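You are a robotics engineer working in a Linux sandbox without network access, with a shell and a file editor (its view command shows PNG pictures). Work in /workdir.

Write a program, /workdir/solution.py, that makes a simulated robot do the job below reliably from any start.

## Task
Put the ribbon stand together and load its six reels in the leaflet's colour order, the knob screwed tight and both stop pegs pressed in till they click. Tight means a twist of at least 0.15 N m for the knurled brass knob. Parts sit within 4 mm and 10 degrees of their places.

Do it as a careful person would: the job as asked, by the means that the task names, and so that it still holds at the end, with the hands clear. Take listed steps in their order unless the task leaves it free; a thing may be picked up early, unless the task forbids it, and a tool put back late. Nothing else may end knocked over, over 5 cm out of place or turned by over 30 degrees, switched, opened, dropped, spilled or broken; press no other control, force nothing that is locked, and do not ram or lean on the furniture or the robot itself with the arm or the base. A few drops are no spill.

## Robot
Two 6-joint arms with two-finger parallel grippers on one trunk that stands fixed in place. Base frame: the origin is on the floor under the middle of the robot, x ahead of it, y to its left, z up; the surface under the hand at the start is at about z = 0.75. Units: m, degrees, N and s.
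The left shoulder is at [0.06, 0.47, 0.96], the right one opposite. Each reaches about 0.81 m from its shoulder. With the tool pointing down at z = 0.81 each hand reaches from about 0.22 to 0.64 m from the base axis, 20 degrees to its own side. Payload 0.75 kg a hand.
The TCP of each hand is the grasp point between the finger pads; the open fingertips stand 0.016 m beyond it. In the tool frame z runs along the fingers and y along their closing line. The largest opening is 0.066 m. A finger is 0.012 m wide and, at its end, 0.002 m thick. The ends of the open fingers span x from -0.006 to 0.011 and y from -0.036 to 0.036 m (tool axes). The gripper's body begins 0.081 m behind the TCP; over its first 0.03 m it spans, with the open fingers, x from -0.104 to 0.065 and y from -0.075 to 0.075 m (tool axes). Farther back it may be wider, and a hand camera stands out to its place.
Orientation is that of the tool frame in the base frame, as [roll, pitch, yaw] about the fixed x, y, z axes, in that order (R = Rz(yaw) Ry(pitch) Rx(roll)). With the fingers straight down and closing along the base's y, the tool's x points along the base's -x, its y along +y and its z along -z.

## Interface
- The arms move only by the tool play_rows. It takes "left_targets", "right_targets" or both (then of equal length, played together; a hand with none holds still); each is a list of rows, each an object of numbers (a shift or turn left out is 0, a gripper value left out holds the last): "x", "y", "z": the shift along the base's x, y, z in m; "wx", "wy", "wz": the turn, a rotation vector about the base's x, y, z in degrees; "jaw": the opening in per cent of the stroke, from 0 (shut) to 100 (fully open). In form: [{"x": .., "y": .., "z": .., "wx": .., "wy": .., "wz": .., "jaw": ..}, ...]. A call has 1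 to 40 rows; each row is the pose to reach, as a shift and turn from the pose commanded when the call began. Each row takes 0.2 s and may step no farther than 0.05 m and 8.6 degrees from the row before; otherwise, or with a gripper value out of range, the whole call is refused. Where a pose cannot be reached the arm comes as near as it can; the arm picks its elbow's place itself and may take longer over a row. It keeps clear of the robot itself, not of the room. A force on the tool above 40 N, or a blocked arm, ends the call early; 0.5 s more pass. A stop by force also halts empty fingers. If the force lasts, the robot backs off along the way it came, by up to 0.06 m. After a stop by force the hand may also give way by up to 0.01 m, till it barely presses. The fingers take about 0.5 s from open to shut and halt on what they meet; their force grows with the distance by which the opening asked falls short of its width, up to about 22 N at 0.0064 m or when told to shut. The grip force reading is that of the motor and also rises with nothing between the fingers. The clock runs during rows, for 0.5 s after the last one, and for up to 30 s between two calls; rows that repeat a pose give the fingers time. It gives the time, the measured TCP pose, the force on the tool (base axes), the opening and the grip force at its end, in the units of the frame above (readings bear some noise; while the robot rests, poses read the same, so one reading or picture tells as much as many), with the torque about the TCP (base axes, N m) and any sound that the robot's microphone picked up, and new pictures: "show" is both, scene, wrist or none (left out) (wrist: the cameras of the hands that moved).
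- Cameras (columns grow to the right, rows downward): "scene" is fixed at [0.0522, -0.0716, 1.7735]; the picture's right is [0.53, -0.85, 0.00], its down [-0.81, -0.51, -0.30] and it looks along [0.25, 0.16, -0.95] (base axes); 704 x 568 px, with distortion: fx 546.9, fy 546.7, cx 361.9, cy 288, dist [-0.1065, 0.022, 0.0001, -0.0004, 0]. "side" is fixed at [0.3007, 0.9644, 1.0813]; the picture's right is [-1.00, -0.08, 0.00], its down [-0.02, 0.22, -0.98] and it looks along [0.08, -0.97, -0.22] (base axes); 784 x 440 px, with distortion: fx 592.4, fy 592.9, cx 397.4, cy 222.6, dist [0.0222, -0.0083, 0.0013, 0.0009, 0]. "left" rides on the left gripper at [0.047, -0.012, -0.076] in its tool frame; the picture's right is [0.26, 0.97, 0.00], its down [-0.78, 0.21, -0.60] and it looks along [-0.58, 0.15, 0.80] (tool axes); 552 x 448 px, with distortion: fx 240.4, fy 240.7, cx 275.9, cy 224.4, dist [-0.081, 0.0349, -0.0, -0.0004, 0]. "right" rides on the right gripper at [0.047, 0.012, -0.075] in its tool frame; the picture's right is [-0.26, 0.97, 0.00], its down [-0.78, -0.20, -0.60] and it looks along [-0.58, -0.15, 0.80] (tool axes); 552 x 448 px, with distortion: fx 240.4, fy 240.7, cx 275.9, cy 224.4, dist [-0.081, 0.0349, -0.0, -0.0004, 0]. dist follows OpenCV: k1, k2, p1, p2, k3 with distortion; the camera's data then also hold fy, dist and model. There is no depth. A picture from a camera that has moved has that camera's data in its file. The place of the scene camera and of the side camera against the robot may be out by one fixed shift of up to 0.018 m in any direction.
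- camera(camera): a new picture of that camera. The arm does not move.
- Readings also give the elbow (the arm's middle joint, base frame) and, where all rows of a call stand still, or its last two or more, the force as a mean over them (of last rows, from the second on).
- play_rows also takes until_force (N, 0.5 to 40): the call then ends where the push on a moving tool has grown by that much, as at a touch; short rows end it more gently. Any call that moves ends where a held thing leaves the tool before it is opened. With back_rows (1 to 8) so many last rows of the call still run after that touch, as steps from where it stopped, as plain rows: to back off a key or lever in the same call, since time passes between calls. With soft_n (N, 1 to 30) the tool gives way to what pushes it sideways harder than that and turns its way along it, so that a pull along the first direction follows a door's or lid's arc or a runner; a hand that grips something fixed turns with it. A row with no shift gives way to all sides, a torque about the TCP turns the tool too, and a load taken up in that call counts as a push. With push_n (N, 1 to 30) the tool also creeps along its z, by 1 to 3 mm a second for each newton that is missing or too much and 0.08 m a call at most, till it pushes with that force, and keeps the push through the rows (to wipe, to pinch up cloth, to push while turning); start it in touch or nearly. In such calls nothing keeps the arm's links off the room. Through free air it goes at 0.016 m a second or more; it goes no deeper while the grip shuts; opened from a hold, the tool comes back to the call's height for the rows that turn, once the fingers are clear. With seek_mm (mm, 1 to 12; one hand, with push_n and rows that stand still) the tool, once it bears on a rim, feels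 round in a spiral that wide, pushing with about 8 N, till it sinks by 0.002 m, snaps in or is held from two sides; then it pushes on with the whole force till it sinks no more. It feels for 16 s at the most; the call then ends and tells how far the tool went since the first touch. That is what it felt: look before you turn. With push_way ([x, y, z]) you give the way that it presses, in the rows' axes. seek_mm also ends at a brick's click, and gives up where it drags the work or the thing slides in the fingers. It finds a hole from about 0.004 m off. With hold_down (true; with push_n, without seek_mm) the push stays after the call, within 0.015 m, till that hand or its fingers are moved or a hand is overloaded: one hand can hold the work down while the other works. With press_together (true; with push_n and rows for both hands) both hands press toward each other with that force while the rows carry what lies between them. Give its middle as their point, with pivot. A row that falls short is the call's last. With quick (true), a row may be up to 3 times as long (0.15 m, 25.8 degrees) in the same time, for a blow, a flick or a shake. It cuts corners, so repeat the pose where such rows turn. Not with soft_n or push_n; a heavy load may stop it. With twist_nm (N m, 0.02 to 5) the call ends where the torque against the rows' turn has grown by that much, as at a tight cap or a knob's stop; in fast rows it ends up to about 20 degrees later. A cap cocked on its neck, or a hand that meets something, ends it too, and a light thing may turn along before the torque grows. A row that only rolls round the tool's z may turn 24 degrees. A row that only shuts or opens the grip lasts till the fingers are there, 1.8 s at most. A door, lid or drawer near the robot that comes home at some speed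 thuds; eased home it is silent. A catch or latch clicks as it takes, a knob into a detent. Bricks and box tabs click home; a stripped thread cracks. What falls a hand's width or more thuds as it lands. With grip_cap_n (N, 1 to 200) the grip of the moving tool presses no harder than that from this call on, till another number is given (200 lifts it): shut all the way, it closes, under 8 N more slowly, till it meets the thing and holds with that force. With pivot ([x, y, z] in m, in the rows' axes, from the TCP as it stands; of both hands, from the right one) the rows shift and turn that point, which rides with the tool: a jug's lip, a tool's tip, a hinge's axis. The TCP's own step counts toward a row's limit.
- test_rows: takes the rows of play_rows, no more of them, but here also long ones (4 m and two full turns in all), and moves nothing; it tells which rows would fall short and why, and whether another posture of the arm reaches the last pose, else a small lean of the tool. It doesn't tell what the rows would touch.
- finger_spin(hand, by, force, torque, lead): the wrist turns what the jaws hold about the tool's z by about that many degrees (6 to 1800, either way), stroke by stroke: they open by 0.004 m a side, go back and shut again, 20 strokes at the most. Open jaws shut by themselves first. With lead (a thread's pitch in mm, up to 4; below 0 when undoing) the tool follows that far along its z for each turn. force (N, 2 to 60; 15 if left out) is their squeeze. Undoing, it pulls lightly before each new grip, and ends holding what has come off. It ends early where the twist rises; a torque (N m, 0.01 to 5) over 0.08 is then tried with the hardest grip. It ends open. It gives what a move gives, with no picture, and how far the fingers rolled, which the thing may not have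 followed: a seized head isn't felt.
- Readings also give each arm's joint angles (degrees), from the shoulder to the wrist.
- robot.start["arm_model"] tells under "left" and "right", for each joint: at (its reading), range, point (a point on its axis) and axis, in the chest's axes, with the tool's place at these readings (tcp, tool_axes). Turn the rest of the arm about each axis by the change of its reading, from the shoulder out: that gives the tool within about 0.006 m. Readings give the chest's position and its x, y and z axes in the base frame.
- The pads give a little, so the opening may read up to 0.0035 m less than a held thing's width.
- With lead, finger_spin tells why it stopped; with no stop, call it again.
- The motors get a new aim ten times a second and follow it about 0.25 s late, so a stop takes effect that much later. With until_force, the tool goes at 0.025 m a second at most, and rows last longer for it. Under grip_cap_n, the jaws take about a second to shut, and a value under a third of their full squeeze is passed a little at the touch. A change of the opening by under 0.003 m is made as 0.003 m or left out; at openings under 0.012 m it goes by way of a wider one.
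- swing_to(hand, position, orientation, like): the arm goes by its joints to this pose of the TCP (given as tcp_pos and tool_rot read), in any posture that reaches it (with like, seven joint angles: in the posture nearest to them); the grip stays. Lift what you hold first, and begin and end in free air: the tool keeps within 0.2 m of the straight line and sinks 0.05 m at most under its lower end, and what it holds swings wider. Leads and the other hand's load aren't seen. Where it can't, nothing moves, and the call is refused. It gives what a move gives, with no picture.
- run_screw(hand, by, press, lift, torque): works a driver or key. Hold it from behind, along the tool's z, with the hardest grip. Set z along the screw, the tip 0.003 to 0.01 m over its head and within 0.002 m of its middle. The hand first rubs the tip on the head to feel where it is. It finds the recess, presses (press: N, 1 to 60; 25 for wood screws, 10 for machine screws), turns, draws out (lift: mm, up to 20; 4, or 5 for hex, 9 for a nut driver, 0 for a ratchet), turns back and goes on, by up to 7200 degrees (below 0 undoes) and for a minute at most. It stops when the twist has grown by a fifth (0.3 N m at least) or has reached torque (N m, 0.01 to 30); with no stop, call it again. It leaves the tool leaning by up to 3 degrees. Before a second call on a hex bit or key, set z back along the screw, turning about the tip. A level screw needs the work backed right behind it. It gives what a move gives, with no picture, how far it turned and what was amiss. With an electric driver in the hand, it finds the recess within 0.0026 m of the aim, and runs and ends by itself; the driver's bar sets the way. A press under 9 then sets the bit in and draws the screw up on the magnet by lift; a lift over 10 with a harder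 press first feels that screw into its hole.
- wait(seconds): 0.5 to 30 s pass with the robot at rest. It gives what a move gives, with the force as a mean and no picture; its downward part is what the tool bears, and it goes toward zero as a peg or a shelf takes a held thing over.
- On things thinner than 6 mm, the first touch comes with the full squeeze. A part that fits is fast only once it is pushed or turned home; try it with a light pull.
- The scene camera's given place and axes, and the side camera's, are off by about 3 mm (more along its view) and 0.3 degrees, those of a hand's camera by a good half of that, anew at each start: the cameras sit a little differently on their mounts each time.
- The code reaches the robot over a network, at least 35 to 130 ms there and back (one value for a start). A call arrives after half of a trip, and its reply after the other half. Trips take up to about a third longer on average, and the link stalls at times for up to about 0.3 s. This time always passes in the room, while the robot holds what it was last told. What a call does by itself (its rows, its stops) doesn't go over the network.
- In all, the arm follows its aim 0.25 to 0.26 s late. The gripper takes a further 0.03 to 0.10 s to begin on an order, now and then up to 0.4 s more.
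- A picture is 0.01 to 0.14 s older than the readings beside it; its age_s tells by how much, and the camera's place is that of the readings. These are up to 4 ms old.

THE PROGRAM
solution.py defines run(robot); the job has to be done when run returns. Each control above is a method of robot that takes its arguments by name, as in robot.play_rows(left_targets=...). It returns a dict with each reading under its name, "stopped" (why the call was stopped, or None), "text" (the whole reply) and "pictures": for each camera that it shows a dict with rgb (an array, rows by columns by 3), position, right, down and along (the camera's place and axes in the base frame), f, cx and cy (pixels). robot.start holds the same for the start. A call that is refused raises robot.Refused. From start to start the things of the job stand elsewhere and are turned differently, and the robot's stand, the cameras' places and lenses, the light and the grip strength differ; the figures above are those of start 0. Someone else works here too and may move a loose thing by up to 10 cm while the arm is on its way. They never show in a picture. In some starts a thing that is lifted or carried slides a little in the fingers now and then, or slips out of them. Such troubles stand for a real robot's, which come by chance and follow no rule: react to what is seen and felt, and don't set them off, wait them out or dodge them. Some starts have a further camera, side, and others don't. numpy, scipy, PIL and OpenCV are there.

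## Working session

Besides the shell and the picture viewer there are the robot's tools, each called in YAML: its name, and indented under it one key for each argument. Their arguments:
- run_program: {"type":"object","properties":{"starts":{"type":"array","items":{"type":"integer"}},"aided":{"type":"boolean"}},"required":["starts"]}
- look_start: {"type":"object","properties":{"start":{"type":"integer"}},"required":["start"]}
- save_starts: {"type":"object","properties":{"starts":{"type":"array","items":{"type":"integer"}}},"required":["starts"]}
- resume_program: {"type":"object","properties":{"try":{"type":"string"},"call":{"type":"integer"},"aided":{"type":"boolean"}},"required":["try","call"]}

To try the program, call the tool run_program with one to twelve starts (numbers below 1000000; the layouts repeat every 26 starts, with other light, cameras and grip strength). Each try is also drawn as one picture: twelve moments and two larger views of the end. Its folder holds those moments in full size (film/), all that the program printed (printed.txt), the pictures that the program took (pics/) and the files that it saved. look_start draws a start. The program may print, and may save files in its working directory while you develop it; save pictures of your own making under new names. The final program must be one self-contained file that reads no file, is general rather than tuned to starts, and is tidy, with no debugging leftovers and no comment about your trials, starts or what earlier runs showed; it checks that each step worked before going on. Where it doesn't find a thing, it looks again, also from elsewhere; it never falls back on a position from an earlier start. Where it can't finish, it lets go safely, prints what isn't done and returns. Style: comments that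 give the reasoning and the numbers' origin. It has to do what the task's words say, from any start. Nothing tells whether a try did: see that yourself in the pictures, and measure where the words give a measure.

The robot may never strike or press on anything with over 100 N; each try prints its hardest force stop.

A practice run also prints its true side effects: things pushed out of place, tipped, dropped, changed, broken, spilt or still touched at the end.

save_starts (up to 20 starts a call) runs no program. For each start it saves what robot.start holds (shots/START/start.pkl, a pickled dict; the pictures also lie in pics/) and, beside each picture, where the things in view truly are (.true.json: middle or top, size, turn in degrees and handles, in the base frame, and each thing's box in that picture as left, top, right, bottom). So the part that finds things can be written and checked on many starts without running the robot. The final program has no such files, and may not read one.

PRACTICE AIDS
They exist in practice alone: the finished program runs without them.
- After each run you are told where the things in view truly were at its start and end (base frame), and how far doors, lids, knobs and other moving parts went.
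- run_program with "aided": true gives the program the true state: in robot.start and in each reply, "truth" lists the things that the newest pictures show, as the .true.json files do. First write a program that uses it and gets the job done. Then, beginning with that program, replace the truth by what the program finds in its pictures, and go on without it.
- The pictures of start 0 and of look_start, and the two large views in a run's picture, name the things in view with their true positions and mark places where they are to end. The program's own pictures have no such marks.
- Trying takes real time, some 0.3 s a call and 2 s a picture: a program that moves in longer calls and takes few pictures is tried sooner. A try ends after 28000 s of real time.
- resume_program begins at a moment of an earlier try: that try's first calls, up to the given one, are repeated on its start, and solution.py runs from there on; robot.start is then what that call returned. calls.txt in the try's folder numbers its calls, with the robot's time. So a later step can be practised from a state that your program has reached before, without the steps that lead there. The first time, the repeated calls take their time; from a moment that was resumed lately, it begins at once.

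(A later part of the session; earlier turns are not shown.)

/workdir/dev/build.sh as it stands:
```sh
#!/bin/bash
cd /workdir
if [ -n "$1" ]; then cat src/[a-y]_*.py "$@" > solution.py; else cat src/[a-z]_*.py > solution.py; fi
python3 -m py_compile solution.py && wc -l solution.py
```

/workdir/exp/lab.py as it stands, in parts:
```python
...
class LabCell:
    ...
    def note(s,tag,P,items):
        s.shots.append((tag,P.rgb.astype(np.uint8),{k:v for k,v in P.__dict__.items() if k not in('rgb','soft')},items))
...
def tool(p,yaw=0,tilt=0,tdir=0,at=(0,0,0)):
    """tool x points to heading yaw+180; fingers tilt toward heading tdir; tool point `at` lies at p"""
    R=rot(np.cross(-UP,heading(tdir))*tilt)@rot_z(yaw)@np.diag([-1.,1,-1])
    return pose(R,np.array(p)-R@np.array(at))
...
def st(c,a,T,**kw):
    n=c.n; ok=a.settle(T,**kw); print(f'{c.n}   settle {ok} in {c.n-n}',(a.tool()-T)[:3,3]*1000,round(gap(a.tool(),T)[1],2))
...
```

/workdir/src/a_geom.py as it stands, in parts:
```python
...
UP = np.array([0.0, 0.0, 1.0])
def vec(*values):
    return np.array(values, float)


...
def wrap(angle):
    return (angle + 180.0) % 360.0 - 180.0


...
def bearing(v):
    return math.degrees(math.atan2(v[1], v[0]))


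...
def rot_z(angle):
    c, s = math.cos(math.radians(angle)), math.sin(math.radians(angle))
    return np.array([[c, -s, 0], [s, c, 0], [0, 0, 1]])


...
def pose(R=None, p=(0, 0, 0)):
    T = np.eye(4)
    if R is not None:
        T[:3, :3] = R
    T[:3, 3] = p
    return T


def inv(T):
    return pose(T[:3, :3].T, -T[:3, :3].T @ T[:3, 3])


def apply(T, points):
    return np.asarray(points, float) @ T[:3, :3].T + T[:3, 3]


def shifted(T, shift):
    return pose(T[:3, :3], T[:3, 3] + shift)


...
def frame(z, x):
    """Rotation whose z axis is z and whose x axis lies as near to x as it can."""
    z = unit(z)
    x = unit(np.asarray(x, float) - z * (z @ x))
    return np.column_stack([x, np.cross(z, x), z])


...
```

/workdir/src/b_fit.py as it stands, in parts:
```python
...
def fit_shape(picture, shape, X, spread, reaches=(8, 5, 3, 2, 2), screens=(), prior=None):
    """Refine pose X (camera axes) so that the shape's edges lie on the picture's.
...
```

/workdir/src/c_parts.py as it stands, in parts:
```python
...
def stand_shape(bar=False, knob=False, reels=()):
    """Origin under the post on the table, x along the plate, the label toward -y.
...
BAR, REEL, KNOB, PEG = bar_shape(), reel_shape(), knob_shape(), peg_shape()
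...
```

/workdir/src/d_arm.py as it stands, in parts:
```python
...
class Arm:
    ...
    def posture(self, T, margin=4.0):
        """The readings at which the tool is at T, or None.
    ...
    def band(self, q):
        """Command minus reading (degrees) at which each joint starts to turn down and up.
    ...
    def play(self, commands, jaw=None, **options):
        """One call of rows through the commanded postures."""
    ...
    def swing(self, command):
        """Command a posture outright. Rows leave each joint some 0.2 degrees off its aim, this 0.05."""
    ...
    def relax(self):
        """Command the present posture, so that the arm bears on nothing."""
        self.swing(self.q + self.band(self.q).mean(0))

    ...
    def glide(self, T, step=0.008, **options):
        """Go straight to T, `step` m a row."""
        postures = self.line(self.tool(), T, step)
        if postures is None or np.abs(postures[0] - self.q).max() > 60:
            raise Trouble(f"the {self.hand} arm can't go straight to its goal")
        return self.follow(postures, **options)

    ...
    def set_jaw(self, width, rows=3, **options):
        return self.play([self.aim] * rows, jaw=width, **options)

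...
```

View /workdir/v/a.png

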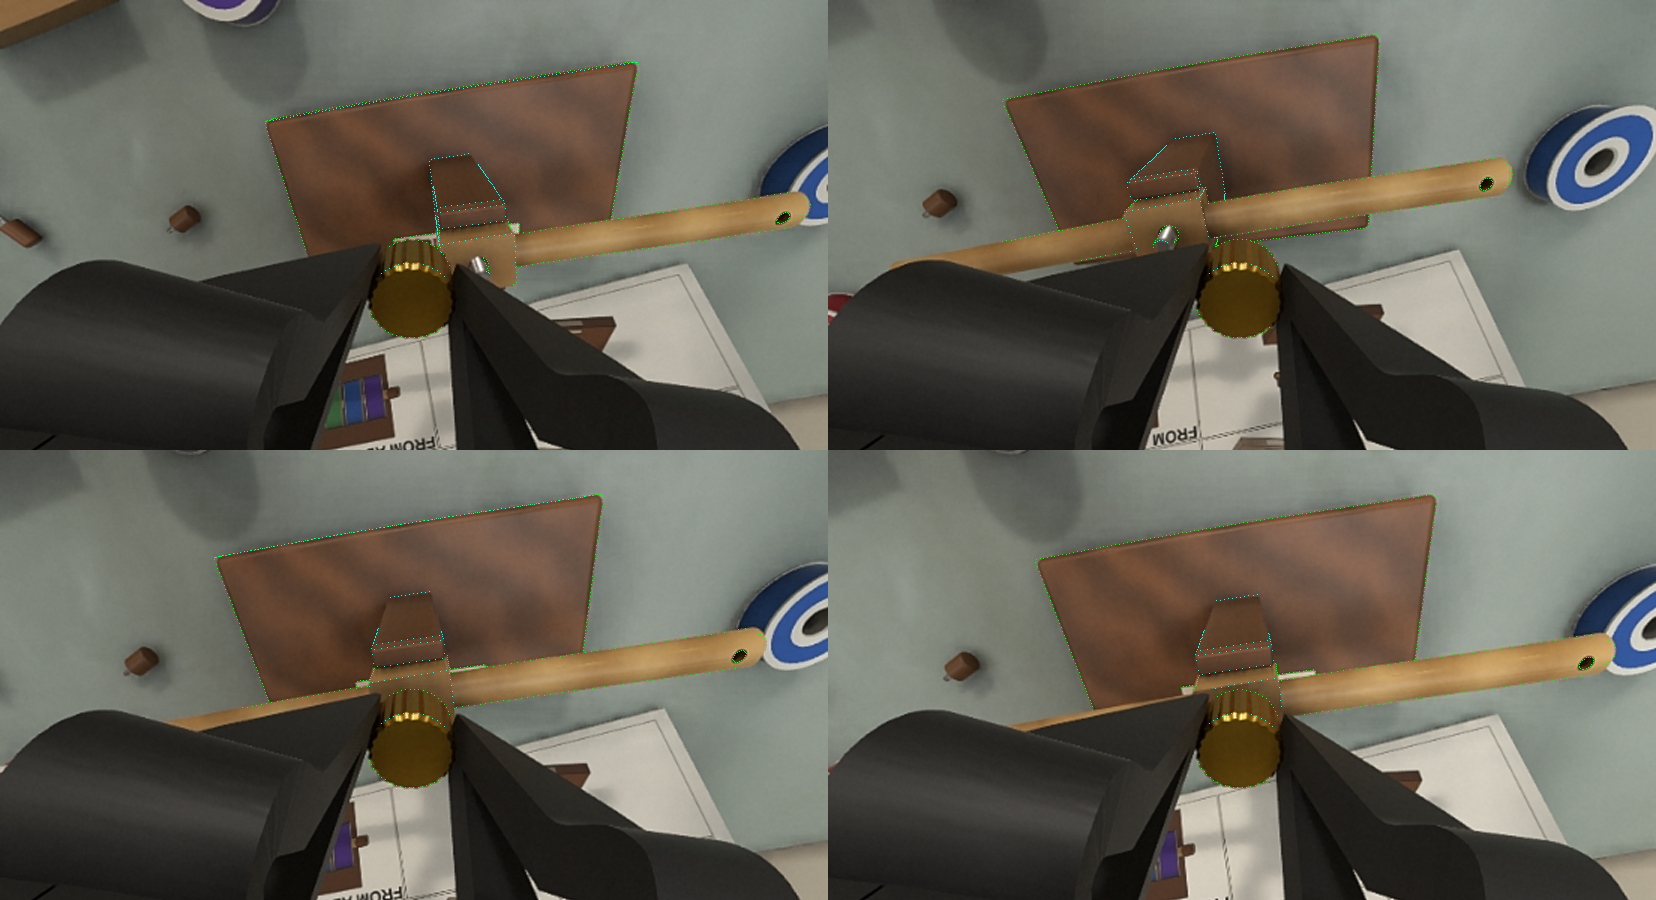

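```bash
cd /workdir && cp runs/016_start24/state.pkl v/state.pkl && cat >> exp/lab.py <<'EOF'
def level(S): return pose(rot_z(bearing(S[:3,0])),S[:3,3])
def levelat(S,h):
    p=apply(S,(0,0,h)); return pose(rot_z(bearing(S[:3,0])),p-(0,0,h))
def tr(c,*names):
    r=c.robot.camera(camera='scene'); return ' '.join(f"{t['name'][:14]} {t['centre']} y{t['yaw']:.0f} t{t.get('tilt')} {t.get('foot_top_z')}" for t in r['truth'] if 'yaw' in t and any(n in t['name'] for n in names))
EOF
cat > exp/e12.py <<'EOF'
def roll(a,to,step=20,**kw):
    n=int(abs(to-a.aim[5])/step)+1; first=a.aim.copy(); out=None
    cmds=[first+vec(0,0,0,0,0,(to-first[5])*(k+1)/n) for k in range(n)]
    per=int(170/step)
    for i in range(0,n,per):
        out=a.play(cmds[i:i+per],**kw)
        if out['stopped']: break
    return out
def job(c,L,R):
    S=c.W['stand']; K=c.W['knob']; sh=stand_shape(); print(tr(c,'knob','cross','stand base'))
    def look():
        nonlocal K
        P=L.look(); X=inv(P.place)@K; F=fit_shape(P,KNOB,X,vec(2,2,.1,.002,.002,.004),(5,3,2,2)); K=P.place@F.X; c.note('k',P,[(KNOB,F.X)])
        print(c.n,'t',c.reply['t'],'knob',round(F.share,2),(inv(S)@K)[:3,3]*1000,'in tool',(inv(L.tool())@K)[:3,3]*1000,'q6',round(L.q[5]),'w',L.width,'tq',c.reply['left_wrist_torque'],'F',c.reply['left_ft_force'],'lag6',round(L.aim[5]-L.q[5],1)); print('    ',tr(c,'knob','cross','stand base'))
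    L.swing(L.q+L.band(L.q)[1]*(0,1,1,0,0,0)); look()
    for k in range(7):
        r=roll(L,-165,twist_nm=0.3); look()
        L.set_jaw(0.033); roll(L,165); L.set_jaw(0,3); 
        if r['stopped']: break
    look()
EOF
dev/build.sh exp/lab.py exp/e12.py
```

```text
994 solution.py
```

resume_program:
  try: "016_start24"
  call: 95
  aided: true

```text
start 24: the program ran to its end; ended at 174 s after 67 calls; force stops 0; side effects: reel knob is still touched; picture: runs/017_start24/film.png
truly, at the start (base frame, m): ribbon stand base middle [0.498, 0.205, 0.82], turned 81.0 degrees; cross bar middle [0.264, 0.002, 0.758], turned -93.0 degrees; purple ribbon reel middle [0.366, 0.127, 0.762], turned -115.0 degrees; blue ribbon reel middle [0.56, 0.431, 0.762], turned -168.0 degrees; green ribbon reel middle [0.366, -0.107, 0.762], turned 96.0 degrees; yellow ribbon reel middle [0.328, 0.359, 0.762], turned 79.0 degrees; pink ribbon reel middle [0.545, -0.023, 0.762], turned -25.0 degrees; red ribbon reel middle [0.528, -0.123, 0.762], turned 174.0 degrees; knurled brass knob middle [0.413, 0.062, 0.758], turned -6.0 degrees; stop peg middle [0.47, 0.021, 0.756], turned 102.0 degrees; stop peg middle [0.438, -0.095, 0.756], turned 15.0 degrees; peg block middle [0.35, 0.025, 0.758], turned -90.0 degrees; spacer strip middle [0.37, -0.35, 0.754], turned -88.0 degrees; purple album page middle [0.545, -0.34, 0.77], turned -89.0 degrees; spacer strip middle [0.37, -0.403, 0.754], turned -91.0 degrees; spacer strip middle [0.37, -0.456, 0.754], turned -89.0 degrees
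truly, at the end (base frame, m): ribbon stand base middle [0.496, 0.208, 0.82], turned -5.0 degrees; cross bar middle [0.495, 0.208, 0.873], turned 174.0 degrees; purple ribbon reel middle [0.366, 0.127, 0.762], turned -115.0 degrees; blue ribbon reel middle [0.56, 0.431, 0.762], turned -168.0 degrees; green ribbon reel middle [0.366, -0.107, 0.762], turned 96.0 degrees; yellow ribbon reel middle [0.328, 0.359, 0.762], turned 79.0 degrees; pink ribbon reel middle [0.545, -0.023, 0.762], turned -25.0 degrees; red ribbon reel middle [0.528, -0.123, 0.762], turned 174.0 degrees; knurled brass knob middle [0.496, 0.208, 0.891], turned 177.0 degrees; stop peg middle [0.47, 0.021, 0.756], turned 102.0 degrees; stop peg middle [0.438, -0.095, 0.756], turned 15.0 degrees; ribbon stand leaflet middle [0.705, 0.155, 0.883], turned -89.0 degrees; peg block middle [0.35, 0.025, 0.758], turned -90.0 degrees; album back board middle [0.37, -0.65, 0.788], turned -90.0 degrees; spacer strip middle [0.37, -0.509, 0.754], turned -92.0 degrees; spacer strip middle [0.37, -0.456, 0.754], turned -89.0 degrees
 knurled brass  [0.499, 0.205, 0.895] y13 t0 [0.887, 0.904]
7 t 104.5 knob 0.99 [  0.85  -0.54 141.26] in tool [ 0.53  0.09 11.  ] q6 -165 w 0.0214 tq [0.0, 0.21, 0.07] F [8.8, -5.4, 11.4] lag6 -0.3
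     ribbon stand b [0.499, 0.205, 0.82] y81 t0 [0.75, 0.891] cross bar [0.499, 0.205, 0.873] y-97 t0 [0.865, 0.881] knurled brass  [0.499, 0.205, 0.895] y-154 t0 [0.886, 0.903]
16 t 117.7 knob 0.96 [ -0.01   1.09 140.66] in tool [3.09 0.07 6.58] q6 -164 w 0.0214 tq [0.03, 0.18, 0.04] F [-0.9, 0.0, 5.2] lag6 -0.5
     ribbon stand b [0.496, 0.205, 0.821] y79 t0 [0.75, 0.892] cross bar [0.496, 0.205, 0.873] y-99 t0 [0.865, 0.881] knurled brass  [0.497, 0.205, 0.894] y-124 t1 [0.886, 0.903]
25 t 130.8 knob 0.93 [ -0.02   2.35 139.83] in tool [1.68 0.05 6.9 ] q6 -164 w 0.0214 tq [-0.06, 0.02, 0.03] F [-1.8, 0.2, 3.6] lag6 -0.7
     ribbon stand b [0.495, 0.205, 0.821] y78 t1 [0.75, 0.892] cross bar [0.496, 0.205, 0.874] y-103 t1 [0.865, 0.882] knurled brass  [0.496, 0.205, 0.894] y-93 t1 [0.885, 0.902]
34 t 143.8 knob 0.91 [  0.1    3.75 138.98] in tool [0.6  0.01 6.  ] q6 -164 w 0.0214 tq [0.23, 0.09, 0.03] F [-1.2, -0.7, 1.2] lag6 -0.5
     ribbon stand b [0.494, 0.205, 0.82] y78 t0 [0.75, 0.891] cross bar [0.494, 0.205, 0.873] y-100 t0 [0.865, 0.881] knurled brass  [0.494, 0.205, 0.892] y-63 t0 [0.884, 0.901]
43 t 156.9 knob 0.86 [  0.91   3.55 138.11] in tool [0.76 0.15 5.84] q6 -165 w 0.0214 tq [-0.06, -0.18, 0.04] F [-7.4, 4.7, -0.8] lag6 -0.4
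     ribbon stand b [0.494, 0.206, 0.821] y78 t0 [0.75, 0.891] cross bar [0.495, 0.206, 0.873] y-100 t0 [0.865, 0.881] knurled brass  [0.495, 0.206, 0.891] y-34 t0 [0.883, 0.9]
  [49 play_rows] stopped in row 8 (left hand): the torque grew by the amount asked; the commanded pose is now the measured one ['stopped in row 8 (left hand): the torque grew by the amount asked; the commanded pose is now the measured one']
51 t 168.6 knob 0.94 [  3.    2.5 137.4] in tool [0.98 0.17 6.13] q6 15 w 0.0214 tq [0.09, 0.38, 0.04] F [10.0, -5.0, 4.8] lag6 -0.3
     ribbon stand b [0.496, 0.208, 0.82] y-5 t0 [0.75, 0.891] cross bar [0.495, 0.209, 0.874] y173 t3 [0.865, 0.882] knurled brass  [0.496, 0.208, 0.891] y177 t0 [0.883, 0.9]
55 t 173.7 knob 1.0 [  3.26   2.33 138.11] in tool [0.64 0.03 5.5 ] q6 165 w 0.0214 tq [0.0, 0.04, 0.02] F [3.3, -1.8, 0.2] lag6 0.1
     ribbon stand b [0.496, 0.208, 0.82] y-5 t0 [0.75, 0.891] cross bar [0.495, 0.208, 0.873] y174 t0 [0.865, 0.881] knurled brass  [0.496, 0.208, 0.891] y177 t0 [0.883, 0.9]
```

```bash
cd /workdir && sed -n '94,100p;140,170p' runs/017_start24/calls.txt | tr '\n' ';'; cat > exp/e13.py <<'EOF'
def job(c,L,R):
    print(L.q,L.width,tr(c,'knob','stand base'))
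    L.aim=L.q+L.band(L.q).mean(0)
    for k in range(30):
        d=vec(0,0,0,0,0,-12 if k<5 else -4)
        r=L.play([L.aim+d/2,L.aim+d,L.aim+d,L.aim+d]); t=c.robot.camera(camera='scene')['truth']
        y={x['name'][:7]:x['yaw'] for x in t if 'yaw' in x}
        print(round(L.q[5],1),round(L.aim[5]-L.q[5],2),'tq',r['left_wrist_torque'],'knob',y.get('knurled'),'stand',[x['yaw'] for x in t if 'stand base' in x['name']])
        if k>8 and abs(r['left_wrist_torque'][2])>0.6: break
EOF
dev/build.sh exp/lab.py exp/e13.py
```

```text
94 97.7 s swing_to;95 97.8 s camera;96 98.9 s wait;97 98.9 s camera;98 99.0 s camera;99 99.8 s swing_to;100 100.5 s swing_to;140 147.5 s play_rows;141 149.6 s play_rows;142 150.4 s play_rows;143 151.8 s play_rows;144 153.9 s play_rows;145 156.2 s play_rows;146 156.9 s play_rows;147 157.0 s camera;148 157.0 s camera;149 158.2 s play_rows;150 160.4 s play_rows;151 162.5 s play_rows;152 163.3 s play_rows;153 164.6 s play_rows;154 167.8 s play_rows;155 168.6 s swing_to;156 168.7 s camera;157 168.7 s camera;158 170.1 s play_rows;159 172.3 s play_rows;160 173.7 s play_rows;161 173.7 s camera;162 173.8 s camera;983 solution.py
```

resume_program:
  try: "017_start24"
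  call: 152
  aided: true

```text
start 24: the program ran to its end; ended at 209 s after 66 calls; force stops 0; side effects: none; picture: runs/018_start24/film.png
truly, at the start (base frame, m): ribbon stand base middle [0.498, 0.205, 0.82], turned 81.0 degrees; cross bar middle [0.264, 0.002, 0.758], turned -93.0 degrees; purple ribbon reel middle [0.366, 0.127, 0.762], turned -115.0 degrees; blue ribbon reel middle [0.56, 0.431, 0.762], turned -168.0 degrees; green ribbon reel middle [0.366, -0.107, 0.762], turned 96.0 degrees; yellow ribbon reel middle [0.328, 0.359, 0.762], turned 79.0 degrees; pink ribbon reel middle [0.545, -0.023, 0.762], turned -25.0 degrees; red ribbon reel middle [0.528, -0.123, 0.762], turned 174.0 degrees; knurled brass knob middle [0.413, 0.062, 0.758], turned -6.0 degrees; stop peg middle [0.47, 0.021, 0.756], turned 102.0 degrees; stop peg middle [0.438, -0.095, 0.756], turned 15.0 degrees; peg block middle [0.35, 0.025, 0.758], turned -90.0 degrees; spacer strip middle [0.37, -0.35, 0.754], turned -88.0 degrees; purple album page middle [0.545, -0.34, 0.77], turned -89.0 degrees; spacer strip middle [0.37, -0.403, 0.754], turned -91.0 degrees; spacer strip middle [0.37, -0.456, 0.754], turned -89.0 degrees
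truly, at the end (base frame, m): ribbon stand base middle [0.494, 0.206, 0.82], turned 78.0 degrees; cross bar middle [0.494, 0.206, 0.873], turned -102.0 degrees; purple ribbon reel middle [0.366, 0.127, 0.762], turned -115.0 degrees; blue ribbon reel middle [0.56, 0.431, 0.762], turned -168.0 degrees; green ribbon reel middle [0.366, -0.107, 0.762], turned 96.0 degrees; yellow ribbon reel middle [0.328, 0.359, 0.762], turned 79.0 degrees; pink ribbon reel middle [0.545, -0.023, 0.762], turned -25.0 degrees; red ribbon reel middle [0.528, -0.123, 0.762], turned 174.0 degrees; knurled brass knob middle [0.494, 0.206, 0.891], turned -34.0 degrees; stop peg middle [0.47, 0.021, 0.756], turned 102.0 degrees; stop peg middle [0.438, -0.095, 0.756], turned 15.0 degrees; ribbon stand leaflet middle [0.705, 0.155, 0.883], turned -89.0 degrees; peg block middle [0.35, 0.025, 0.758], turned -90.0 degrees; album back board middle [0.37, -0.65, 0.788], turned -90.0 degrees; spacer strip middle [0.37, -0.509, 0.754], turned -92.0 degrees; spacer strip middle [0.37, -0.456, 0.754], turned -89.0 degrees
[ 32.42  35.21  69.14  -2.94  76.2  164.6 ] 0.0332 ribbon stand b [0.494, 0.206, 0.82] y78 t0 [0.75, 0.891] knurled brass  [0.494, 0.206, 0.891] y-34 t0 [0.883, 0.9]
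152.6 0.01 tq [-0.19, -0.18, 0.0] knob -34.0 stand [78.0]
140.6 -0.02 tq [-0.08, -0.03, -0.01] knob -34.0 stand [78.0]
128.6 0.01 tq [0.03, 0.15, 0.04] knob -34.0 stand [78.0]
116.7 -0.09 tq [0.1, -0.02, 0.02] knob -34.0 stand [78.0]
104.9 -0.25 tq [0.06, 0.14, 0.07] knob -34.0 stand [78.0]
101.0 -0.36 tq [-0.04, -0.13, -0.02] knob -34.0 stand [78.0]
96.9 -0.29 tq [-0.1, -0.24, -0.01] knob -34.0 stand [78.0]
92.7 -0.08 tq [0.21, 0.18, 0.04] knob -34.0 stand [78.0]
89.4 -0.76 tq [0.04, 0.2, 0.04] knob -34.0 stand [78.0]
85.0 -0.41 tq [-0.06, -0.19, 0.0] knob -34.0 stand [78.0]
81.1 -0.44 tq [-0.02, -0.13, -0.04] knob -34.0 stand [78.0]
76.8 -0.21 tq [-0.07, -0.26, 0.01] knob -34.0 stand [78.0]
72.8 -0.18 tq [0.03, -0.06, 0.0] knob -34.0 stand [78.0]
69.0 -0.42 tq [0.01, -0.16, -0.01] knob -34.0 stand [78.0]
65.1 -0.45 tq [0.09, 0.24, 0.06] knob -34.0 stand [78.0]
61.4 -0.8 tq [-0.12, -0.08, 0.06] knob -34.0 stand [78.0]
57.1 -0.51 tq [-0.11, -0.06, 0.04] knob -34.0 stand [78.0]
53.2 -0.61 tq [-0.03, -0.02, 0.03] knob -34.0 stand [78.0]
49.1 -0.45 tq [-0.06, -0.18, 0.02] knob -34.0 stand [78.0]
44.9 -0.29 tq [-0.02, -0.15, -0.01] knob -34.0 stand [78.0]
41.2 -0.58 tq [0.02, 0.15, 0.07] knob -34.0 stand [78.0]
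37.1 -0.44 tq [-0.03, -0.2, 0.01] knob -34.0 stand [78.0]
33.2 -0.58 tq [-0.05, 0.04, 0.0] knob -34.0 stand [78.0]
29.0 -0.39 tq [-0.06, -0.23, 0.0] knob -34.0 stand [78.0]
24.7 -0.1 tq [-0.02, -0.13, 0.02] knob -34.0 stand [78.0]
20.9 -0.28 tq [0.07, -0.03, -0.01] knob -34.0 stand [78.0]
17.0 -0.36 tq [0.01, -0.09, -0.02] knob -34.0 stand [78.0]
12.9 -0.29 tq [0.04, -0.04, 0.02] knob -34.0 stand [78.0]
9.0 -0.34 tq [0.01, -0.06, -0.03] knob -34.0 stand [78.0]
5.0 -0.37 tq [0.12, -0.02, 0.0] knob -34.0 stand [78.0]
```

```bash
cd /workdir && sed -i 's/^    L.aim=L.q+L.band(L.q).mean(0)/    L.set_jaw(0)/; s/-12 if k<5 else -4/-12 if k<3 else -4/; s/range(30)/range(24)/' exp/e13.py && dev/build.sh exp/lab.py exp/e13.py
```

```text
983 solution.py
```

resume_program:
  try: "017_start24"
  call: 152
  aided: true

```text
start 24: the program ran to its end; ended at 202 s after 55 calls; force stops 0; side effects: reel bar is still touched; reel knob is still touched; picture: runs/019_start24/film.png
truly, at the start (base frame, m): ribbon stand base middle [0.498, 0.205, 0.82], turned 81.0 degrees; cross bar middle [0.264, 0.002, 0.758], turned -93.0 degrees; purple ribbon reel middle [0.366, 0.127, 0.762], turned -115.0 degrees; blue ribbon reel middle [0.56, 0.431, 0.762], turned -168.0 degrees; green ribbon reel middle [0.366, -0.107, 0.762], turned 96.0 degrees; yellow ribbon reel middle [0.328, 0.359, 0.762], turned 79.0 degrees; pink ribbon reel middle [0.545, -0.023, 0.762], turned -25.0 degrees; red ribbon reel middle [0.528, -0.123, 0.762], turned 174.0 degrees; knurled brass knob middle [0.413, 0.062, 0.758], turned -6.0 degrees; stop peg middle [0.47, 0.021, 0.756], turned 102.0 degrees; stop peg middle [0.438, -0.095, 0.756], turned 15.0 degrees; peg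 block middle [0.35, 0.025, 0.758], turned -90.0 degrees; spacer strip middle [0.37, -0.35, 0.754], turned -88.0 degrees; purple album page middle [0.545, -0.34, 0.77], turned -89.0 degrees; spacer strip middle [0.37, -0.403, 0.754], turned -91.0 degrees; spacer strip middle [0.37, -0.456, 0.754], turned -89.0 degrees
truly, at the end (base frame, m): ribbon stand base middle [0.496, 0.208, 0.821], turned 30.0 degrees; cross bar middle [0.495, 0.208, 0.874], turned -153.0 degrees; purple ribbon reel middle [0.366, 0.127, 0.762], turned -115.0 degrees; blue ribbon reel middle [0.56, 0.431, 0.762], turned -168.0 degrees; green ribbon reel middle [0.366, -0.107, 0.762], turned 96.0 degrees; yellow ribbon reel middle [0.328, 0.359, 0.762], turned 79.0 degrees; pink ribbon reel middle [0.545, -0.023, 0.762], turned -25.0 degrees; red ribbon reel middle [0.528, -0.123, 0.762], turned 174.0 degrees; knurled brass knob middle [0.496, 0.208, 0.891], turned -153.0 degrees; stop peg middle [0.47, 0.021, 0.756], turned 102.0 degrees; stop peg middle [0.438, -0.095, 0.756], turned 15.0 degrees; ribbon stand leaflet middle [0.705, 0.154, 0.883], turned -89.0 degrees; peg block middle [0.35, 0.025, 0.758], turned -90.0 degrees; album back board middle [0.37, -0.65, 0.788], turned -90.0 degrees; spacer strip middle [0.37, -0.509, 0.754], turned -92.0 degrees; spacer strip middle [0.37, -0.456, 0.754], turned -89.0 degrees
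[ 32.41  35.2   69.15  -2.94  76.2  164.59] 0.0332 ribbon stand b [0.494, 0.206, 0.82] y78 t0 [0.75, 0.891] knurled brass  [0.494, 0.206, 0.891] y-34 t0 [0.883, 0.9]
152.9 -0.22 tq [0.19, -0.2, 0.03] knob -46.0 stand [78.0]
141.0 -0.33 tq [0.32, 0.02, 0.03] knob -57.0 stand [78.0]
129.0 -0.33 tq [0.08, -0.27, 0.01] knob -69.0 stand [78.0]
124.9 -0.29 tq [0.04, -0.36, 0.06] knob -73.0 stand [78.0]
121.5 -0.84 tq [-0.07, -0.01, 0.03] knob -77.0 stand [77.0]
116.8 -0.22 tq [-0.03, -0.42, -0.01] knob -82.0 stand [77.0]
113.3 -0.66 tq [-0.09, -0.1, 0.05] knob -85.0 stand [77.0]
109.0 -0.33 tq [-0.09, -0.4, 0.0] knob -90.0 stand [77.0]
105.2 -0.53 tq [-0.06, -0.45, 0.01] knob -93.0 stand [77.0]
101.1 -0.48 tq [-0.05, -0.43, 0.02] knob -97.0 stand [77.0]
97.5 -0.84 tq [-0.05, 0.04, 0.11] knob -101.0 stand [75.0]
93.1 -0.42 tq [-0.15, -0.32, 0.1] knob -105.0 stand [72.0]
89.5 -0.91 tq [-0.01, -0.28, 0.16] knob -109.0 stand [69.0]
85.7 -1.06 tq [-0.09, -0.2, 0.23] knob -113.0 stand [66.0]
81.6 -0.93 tq [-0.16, -0.3, 0.18] knob -117.0 stand [62.0]
77.9 -1.25 tq [-0.23, -0.33, 0.18] knob -121.0 stand [59.0]
73.4 -0.75 tq [-0.27, -0.1, 0.17] knob -125.0 stand [53.0]
69.6 -1.0 tq [-0.16, -0.17, 0.14] knob -129.0 stand [50.0]
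65.5 -0.89 tq [-0.11, -0.13, 0.17] knob -133.0 stand [47.0]
61.0 -0.37 tq [-0.2, -0.25, 0.08] knob -137.0 stand [40.0]
57.6 -0.99 tq [-0.04, -0.28, 0.24] knob -141.0 stand [39.0]
54.0 -1.41 tq [-0.13, 0.19, 0.34] knob -145.0 stand [36.0]
50.2 -1.55 tq [-0.09, -0.19, 0.31] knob -149.0 stand [33.0]
46.1 -1.45 tq [-0.16, -0.11, 0.35] knob -153.0 stand [30.0]
```

```bash
cd /workdir && cat > exp/e13.py <<'EOF'
def job(c,L,R):
    print(L.q,L.width,tr(c,'knob','stand base'))
    def knob():
        P=L.look(); K=pose(None,apply(L.tool(),(0.001,0,0.010)))
        F=max((fit_shape(P,KNOB,inv(P.place)@shifted(K,(0,0,dz)),vec(2,2,.1,.003,.003,.006),(7,5,3,2,2)) for dz in (-.004,0,.004)),key=lambda f:f.share); K=P.place@F.X
        return K,F.share
    for k in range(2):
        K,s=knob(); print('knob',s,(inv(L.tool())@K)[:3,3]*1000)
        T=pose(frame(-UP,L.tool()[:3,0]),K[:3,3]+(0,0,0.0145)); st(c,L,T,tip=vec(0,0,0.0145))
    L.set_jaw(0); K,s=knob(); print('knob',s,(inv(L.tool())@K)[:3,3]*1000,L.grip)
    d=L.posture(shifted(L.tool(),(0,0,-0.006)))-L.q; r=L.play([L.aim+d/2,L.aim+d,L.aim+d,L.aim+d]); print('F',r['left_ft_force'])
    for k in range(20):
        d=vec(0,0,0,0,0,-24 if k<2 else -4)
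        r=L.play([L.aim+d/3,L.aim+d*2/3,L.aim+d,L.aim+d]); t=c.robot.camera(camera='scene')['truth']
        y={x['name'][:7]:x['yaw'] for x in t if 'yaw' in x}; sy=[x['yaw'] for x in t if 'stand base' in x['name']][0]; K,s=knob()
        print(round(L.q[5],1),round(L.aim[5]-L.q[5],2),'tq',r['left_wrist_torque'],'F',r['left_ft_force'],'rel',wrap(y.get('knurled')-sy),'stand',sy,(inv(L.tool())@K)[:3,3]*1000)
        if k>4 and abs(r['left_wrist_torque'][2])>0.5: break
    L.relax(); L.set_jaw(0.04); print(tr(c,'knob','stand base','cross')); L.glide(shifted(L.tool(),(0,0,0.05))); print(tr(c,'knob','stand base','cross'))
EOF
dev/build.sh exp/lab.py exp/e13.py
```

```text
992 solution.py
```

resume_program:
  try: "017_start24"
  call: 152
  aided: true

```text
start 24: the program ran to its end; ended at 209 s after 83 calls; force stops 0; side effects: none; picture: runs/020_start24/film.png
truly, at the start (base frame, m): ribbon stand base middle [0.498, 0.205, 0.82], turned 81.0 degrees; cross bar middle [0.264, 0.002, 0.758], turned -93.0 degrees; purple ribbon reel middle [0.366, 0.127, 0.762], turned -115.0 degrees; blue ribbon reel middle [0.56, 0.431, 0.762], turned -168.0 degrees; green ribbon reel middle [0.366, -0.107, 0.762], turned 96.0 degrees; yellow ribbon reel middle [0.328, 0.359, 0.762], turned 79.0 degrees; pink ribbon reel middle [0.545, -0.023, 0.762], turned -25.0 degrees; red ribbon reel middle [0.528, -0.123, 0.762], turned 174.0 degrees; knurled brass knob middle [0.413, 0.062, 0.758], turned -6.0 degrees; stop peg middle [0.47, 0.021, 0.756], turned 102.0 degrees; stop peg middle [0.438, -0.095, 0.756], turned 15.0 degrees; peg block middle [0.35, 0.025, 0.758], turned -90.0 degrees; spacer strip middle [0.37, -0.35, 0.754], turned -88.0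 degrees; purple album page middle [0.545, -0.34, 0.77], turned -89.0 degrees; spacer strip middle [0.37, -0.403, 0.754], turned -91.0 degrees; spacer strip middle [0.37, -0.456, 0.754], turned -89.0 degrees
truly, at the end (base frame, m): ribbon stand base middle [0.494, 0.206, 0.82], turned 78.0 degrees; cross bar middle [0.495, 0.206, 0.873], turned -102.0 degrees; purple ribbon reel middle [0.366, 0.127, 0.762], turned -115.0 degrees; blue ribbon reel middle [0.56, 0.431, 0.762], turned -168.0 degrees; green ribbon reel middle [0.366, -0.107, 0.762], turned 96.0 degrees; yellow ribbon reel middle [0.328, 0.359, 0.762], turned 79.0 degrees; pink ribbon reel middle [0.545, -0.023, 0.762], turned -25.0 degrees; red ribbon reel middle [0.528, -0.123, 0.762], turned 174.0 degrees; knurled brass knob middle [0.494, 0.206, 0.891], turned -154.0 degrees; stop peg middle [0.47, 0.021, 0.756], turned 102.0 degrees; stop peg middle [0.438, -0.095, 0.756], turned 15.0 degrees; ribbon stand leaflet middle [0.705, 0.155, 0.883], turned -89.0 degrees; peg block middle [0.35, 0.025, 0.758], turned -90.0 degrees; album back board middle [0.37, -0.65, 0.788], turned -90.0 degrees; spacer strip middle [0.37, -0.509, 0.754], turned -92.0 degrees; spacer strip middle [0.37, -0.456, 0.754], turned -89.0 degrees
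t0 [0.883, 0.9]
knob 0.9378300043079337 [0.75 1.29 5.27]
8   settle True in 5 [-0.   -0.29  0.13] 0.13
knob 0.8896335265815204 [-0.2  -0.32 14.88]
11   settle True in 2 [ 0.12 -0.09 -0.26] 0.16
knob 0.899062094909854 [-1.49  0.34 16.14] 31.0
F [9.4, -7.2, 2.7]
140.8 -0.23 tq [0.11, 0.37, 0.05] F [8.8, -5.2, 1.3] rel -135.0 stand 78.0 [-0.61  0.11 14.9 ]
116.7 -0.18 tq [0.18, 0.25, 0.06] F [5.5, -4.8, 1.6] rel -159.0 stand 78.0 [-0.63  0.17 15.12]
112.8 -0.27 tq [0.14, 0.17, 0.01] F [3.2, -2.9, 0.4] rel -163.0 stand 78.0 [-0.62  0.18 15.18]
108.5 0.0 tq [0.23, 0.25, 0.05] F [5.5, -5.1, -0.1] rel -167.0 stand 78.0 [-0.48  0.06 14.89]
104.9 -0.35 tq [0.03, 0.03, 0.03] F [-0.6, -0.5, -0.1] rel -171.0 stand 78.0 [-0.45  0.09 14.83]
100.8 -0.3 tq [0.13, 0.18, 0.02] F [3.5, -2.3, 0.6] rel -175.0 stand 78.0 [-0.51  0.15 14.91]
96.9 -0.34 tq [0.26, 0.32, 0.05] F [4.7, -3.7, 0.6] rel -179.0 stand 78.0 [-0.51  0.17 14.96]
92.9 -0.38 tq [0.14, 0.13, 0.02] F [3.2, -2.8, 0.1] rel 177.0 stand 78.0 [-0.57  0.2  15.12]
88.6 -0.03 tq [0.13, 0.07, 0.04] F [1.3, -2.0, 0.0] rel 172.0 stand 78.0 [-0.56  0.16 15.14]
85.0 -0.45 tq [-0.06, 0.05, 0.07] F [-0.9, 0.0, -0.6] rel 169.0 stand 78.0 [-1.14  0.4  15.8 ]
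81.0 -0.46 tq [0.2, 0.29, 0.05] F [3.9, -3.7, -0.8] rel 165.0 stand 78.0 [-0.44  0.11 14.91]
76.6 -0.1 tq [0.15, 0.07, 0.04] F [-0.8, -1.2, -0.7] rel 160.0 stand 78.0 [-0.44  0.06 14.92]
72.8 -0.27 tq [0.04, -0.05, 0.04] F [-1.3, -0.9, -0.4] rel 157.0 stand 78.0 [-0.44  0.08 14.89]
68.6 -0.08 tq [0.06, -0.07, 0.02] F [-1.7, -0.7, -0.8] rel 152.0 stand 78.0 [-0.45  0.05 14.95]
65.0 -0.47 tq [0.06, 0.36, 0.08] F [4.7, -3.0, 0.4] rel 149.0 stand 78.0 [-1.01  0.21 15.55]
60.9 -0.37 tq [0.01, -0.12, 0.04] F [-3.4, 2.6, -0.7] rel 145.0 stand 78.0 [-0.44  0.05 14.89]
56.9 -0.34 tq [0.03, -0.05, 0.03] F [-2.3, 1.7, 0.3] rel 141.0 stand 78.0 [-1.14  0.24 15.73]
53.0 -0.48 tq [-0.05, -0.08, 0.02] F [-3.4, 1.3, 1.1] rel 137.0 stand 78.0 [-1.12  0.23 15.75]
48.7 -0.16 tq [0.15, -0.01, 0.05] F [-0.6, -1.3, -0.3] rel 132.0 stand 78.0 [-0.48  0.1  15.04]
44.7 -0.13 tq [0.08, 0.08, 0.01] F [-1.1, 0.0, -0.4] rel 128.0 stand 78.0 [-1.24  0.25 15.93]
ribbon stand b [0.494, 0.206, 0.82] y78 t0 [0.75, 0.891] cross bar [0.495, 0.206, 0.873] y-102 t0 [0.865, 0.881] knurled brass  [0.494, 0.206, 0.891] y-154 t0 [0.882, 0.899]
ribbon stand b [0.494, 0.206, 0.82] y78 t0 [0.75, 0.891] cross bar [0.495, 0.206, 0.873] y-102 t0 [0.865, 0.881] knurled brass  [0.494, 0.206, 0.891] y-154 t0 [0.882, 0.899]
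```

```bash
cd /workdir && tail -3 runs/020_start24/calls.txt | tr '\n' ';'; cat > exp/e13.py <<'EOF'
def roll(a,to,step=20,**kw):
    n=int(abs(to-a.aim[5])/step)+1; first=a.aim.copy(); out=None
    cmds=[first+vec(0,0,0,0,0,(to-first[5])*(k+1)/n) for k in range(n)]
    per=min(38,int(170/step))
    for i in range(0,n,per):
        out=a.play(cmds[i:i+per],**kw)
        if out['stopped']: break
    return out
def job(c,L,R):
    K=pose(None,(0.494,0.206,0.888))
    def knob():
        nonlocal K
        P=L.look()
        F=max((fit_shape(P,KNOB,inv(P.place)@shifted(K,(0,0,dz)),vec(1,1,.1,.003,.003,.003),(7,5,3,2,2)) for dz in (-.002,0,.002)),key=lambda f:f.share); K=pose(None,(P.place@F.X)[:3,3]); c.note('k',P,[(KNOB,F.X)])
        return f'{F.share:.2f} {(inv(L.tool())@K)[:3,3]*1000}'
    def rel():
        t=c.robot.camera(camera='scene')['truth']; k=[x for x in t if 'knurled' in x['name']][0]; s=[x for x in t if 'stand base' in x['name']][0]
        return f"rel {wrap(k['yaw']-s['yaw'])} stand {s['yaw']} {s['centre'][:2]} knob {k['foot_top_z']}"
    for n in range(3):
        roll(L,165)
        for k in range(2 if n==0 else 1):
            print(knob()); T=pose(frame(-UP,L.tool()[:3,0]),K[:3,3]+(0,0,0.0135)); st(c,L,T,tip=vec(0,0,0.0135))
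        L.set_jaw(0); print(c.n,'shut',knob(),rel())
        for to in (85,5,-75,-160):
            r=roll(L,to,10,push_n=10,twist_nm=0.2); print(round(L.q[5]),r['t'],'tq',r['left_wrist_torque'],'F',r['left_ft_force'],knob(),rel())
            if r['stopped']: break
        if r['stopped']: break
        L.relax(); L.set_jaw(0.033)
    print('STOP',c.n)
    for k in range(4):
        r=roll(L,L.aim[5]-4,1.5,push_n=12); print(round(L.q[5],1),r['t'],'tq',r['left_wrist_torque'],'F',r['left_ft_force'],knob(),rel())
    L.relax(); L.set_jaw(0.04); print(rel()); L.glide(shifted(L.tool(),(0,0,0.05))); print(tr(c,'knob','stand base','cross'))
EOF
dev/build.sh exp/lab.py exp/e13.py
```

```text
233 207.0 s camera;234 209.2 s play_rows;235 209.3 s camera;1006 solution.py
```

resume_program:
  try: "020_start24"
  call: 233
  aided: true

```text
start 24: the program ran to its end; ended at 261 s after 72 calls; force stops 0; side effects: none; picture: runs/021_start24/film.png
truly, at the start (base frame, m): ribbon stand base middle [0.498, 0.205, 0.82], turned 81.0 degrees; cross bar middle [0.264, 0.002, 0.758], turned -93.0 degrees; purple ribbon reel middle [0.366, 0.127, 0.762], turned -115.0 degrees; blue ribbon reel middle [0.56, 0.431, 0.762], turned -168.0 degrees; green ribbon reel middle [0.366, -0.107, 0.762], turned 96.0 degrees; yellow ribbon reel middle [0.328, 0.359, 0.762], turned 79.0 degrees; pink ribbon reel middle [0.545, -0.023, 0.762], turned -25.0 degrees; red ribbon reel middle [0.528, -0.123, 0.762], turned 174.0 degrees; knurled brass knob middle [0.413, 0.062, 0.758], turned -6.0 degrees; stop peg middle [0.47, 0.021, 0.756], turned 102.0 degrees; stop peg middle [0.438, -0.095, 0.756], turned 15.0 degrees; peg block middle [0.35, 0.025, 0.758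], turned -90.0 degrees; spacer strip middle [0.37, -0.35, 0.754], turned -88.0 degrees; purple album page middle [0.545, -0.34, 0.77], turned -89.0 degrees; spacer strip middle [0.37, -0.403, 0.754], turned -91.0 degrees; spacer strip middle [0.37, -0.456, 0.754], turned -89.0 degrees
truly, at the end (base frame, m): ribbon stand base middle [0.496, 0.205, 0.82], turned 75.0 degrees; cross bar middle [0.496, 0.205, 0.873], turned -105.0 degrees; purple ribbon reel middle [0.366, 0.127, 0.762], turned -115.0 degrees; blue ribbon reel middle [0.56, 0.431, 0.762], turned -168.0 degrees; green ribbon reel middle [0.366, -0.107, 0.762], turned 96.0 degrees; yellow ribbon reel middle [0.328, 0.359, 0.762], turned 79.0 degrees; pink ribbon reel middle [0.545, -0.023, 0.762], turned -25.0 degrees; red ribbon reel middle [0.528, -0.123, 0.762], turned 174.0 degrees; knurled brass knob middle [0.496, 0.205, 0.889], turned -4.0 degrees; stop peg middle [0.47, 0.021, 0.756], turned 102.0 degrees; stop peg middle [0.438, -0.095, 0.756], turned 15.0 degrees; ribbon stand leaflet middle [0.705, 0.155, 0.883], turned -89.0 degrees; peg block middle [0.35, 0.025, 0.758], turned -90.0 degrees; album back board middle [0.37, -0.65, 0.788], turned -90.0 degrees; spacer strip middle [0.37, -0.509, 0.754], turned -92.0 degrees; spacer strip middle [0.37, -0.456, 0.754], turned -89.0 degrees
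0.90 [ 1.63 -0.62 14.82]
8   settle True in 4 [ 0.04 -0.41  0.05] 0.11
0.91 [ 0.53  0.36 13.39]
11   settle True in 2 [-0.17  0.02  0.02] 0.24
12 shut 0.88 [ 1.    0.02 12.55] rel 128.0 stand 78.0 [0.495, 0.206] knob [0.883, 0.9]
85 220.6 tq [0.25, 0.45, 0.04] F [-2.2, 0.1, 17.1] 0.89 [ 0.82  0.2  12.5 ] rel 48.0 stand 78.0 [0.495, 0.205] knob [0.883, 0.9]
5 223.1 tq [0.03, 0.2, 0.06] F [-2.5, 1.0, 16.1] 0.92 [ 0.85 -0.02 12.09] rel -32.0 stand 78.0 [0.496, 0.205] knob [0.882, 0.9]
-74 225.6 tq [0.11, 0.31, 0.06] F [-7.0, 4.8, 13.2] 0.99 [ 1.01 -0.13 11.38] rel -112.0 stand 78.0 [0.495, 0.205] knob [0.882, 0.899]
-160 228.3 tq [0.0, 0.18, 0.06] F [-7.2, 3.9, 13.5] 0.70 [-1.83  0.58 14.69] rel 163.0 stand 78.0 [0.496, 0.205] knob [0.882, 0.899]
0.95 [ 0.02  0.89 10.63]
31   settle True in 4 [ 0.14 -0.33 -0.01] 0.39
32 shut 0.94 [ 0.11  0.08 13.24] rel 162.0 stand 78.0 [0.495, 0.205] knob [0.882, 0.899]
86 242.6 tq [-0.09, -0.12, 0.02] F [-12.3, 7.1, 7.8] 0.90 [-0.16  0.16 13.  ] rel 81.0 stand 78.0 [0.496, 0.205] knob [0.882, 0.899]
5 245.1 tq [0.14, 0.39, 0.06] F [1.4, 0.0, 18.3] 0.94 [ 0.21 -0.   12.33] rel 0.0 stand 78.0 [0.496, 0.205] knob [0.882, 0.899]
-74 247.6 tq [-0.07, -0.01, 0.25] F [-14.3, 8.5, 9.2] 1.00 [ 0.39 -0.08 11.92] rel -79.0 stand 78.0 [0.496, 0.205] knob [0.881, 0.898]
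  [40 play_rows] stopped in row 9 (left hand): the held thing left the tool; the commanded pose is now the measured one ['stopped in row 9 (left hand): the held thing left the tool; the commanded pose is now the measured one']
-147 250.5 tq [-0.11, -0.1, 0.08] F [-2.3, 1.6, -2.0] 0.00 [-8.72  1.92  9.52] rel -79.0 stand 75.0 [0.49, 0.206] knob [0.883, 0.902]
STOP 42
-150.0 252.6 tq [0.07, 0.31, 0.07] F [9.3, -5.2, 7.3] 0.00 [-14.61   0.53   8.58] rel -79.0 stand 75.0 [0.493, 0.205] knob [0.882, 0.9]
-153.9 253.8 tq [0.05, 0.26, 0.14] F [10.3, -6.6, 12.3] 0.00 [-18.21   0.69   9.42] rel -79.0 stand 75.0 [0.495, 0.205] knob [0.881, 0.899]
-157.5 255.1 tq [0.15, 0.38, 0.13] F [11.0, -6.9, 14.2] 0.00 [-19.04   1.26  11.14] rel -79.0 stand 75.0 [0.495, 0.205] knob [0.881, 0.899]
-161.4 256.4 tq [-0.07, 0.19, 0.17] F [9.2, -5.0, 13.5] 0.00 [-20.46   1.99  12.07] rel -79.0 stand 75.0 [0.495, 0.205] knob [0.881, 0.898]
rel -79.0 stand 75.0 [0.496, 0.205] knob [0.881, 0.898]
ribbon stand b [0.496, 0.205, 0.82] y75 t0 [0.75, 0.891] cross bar [0.496, 0.205, 0.873] y-105 t0 [0.865, 0.881] knurled brass  [0.496, 0.205, 0.889] y-4 t0 [0.881, 0.898]
```

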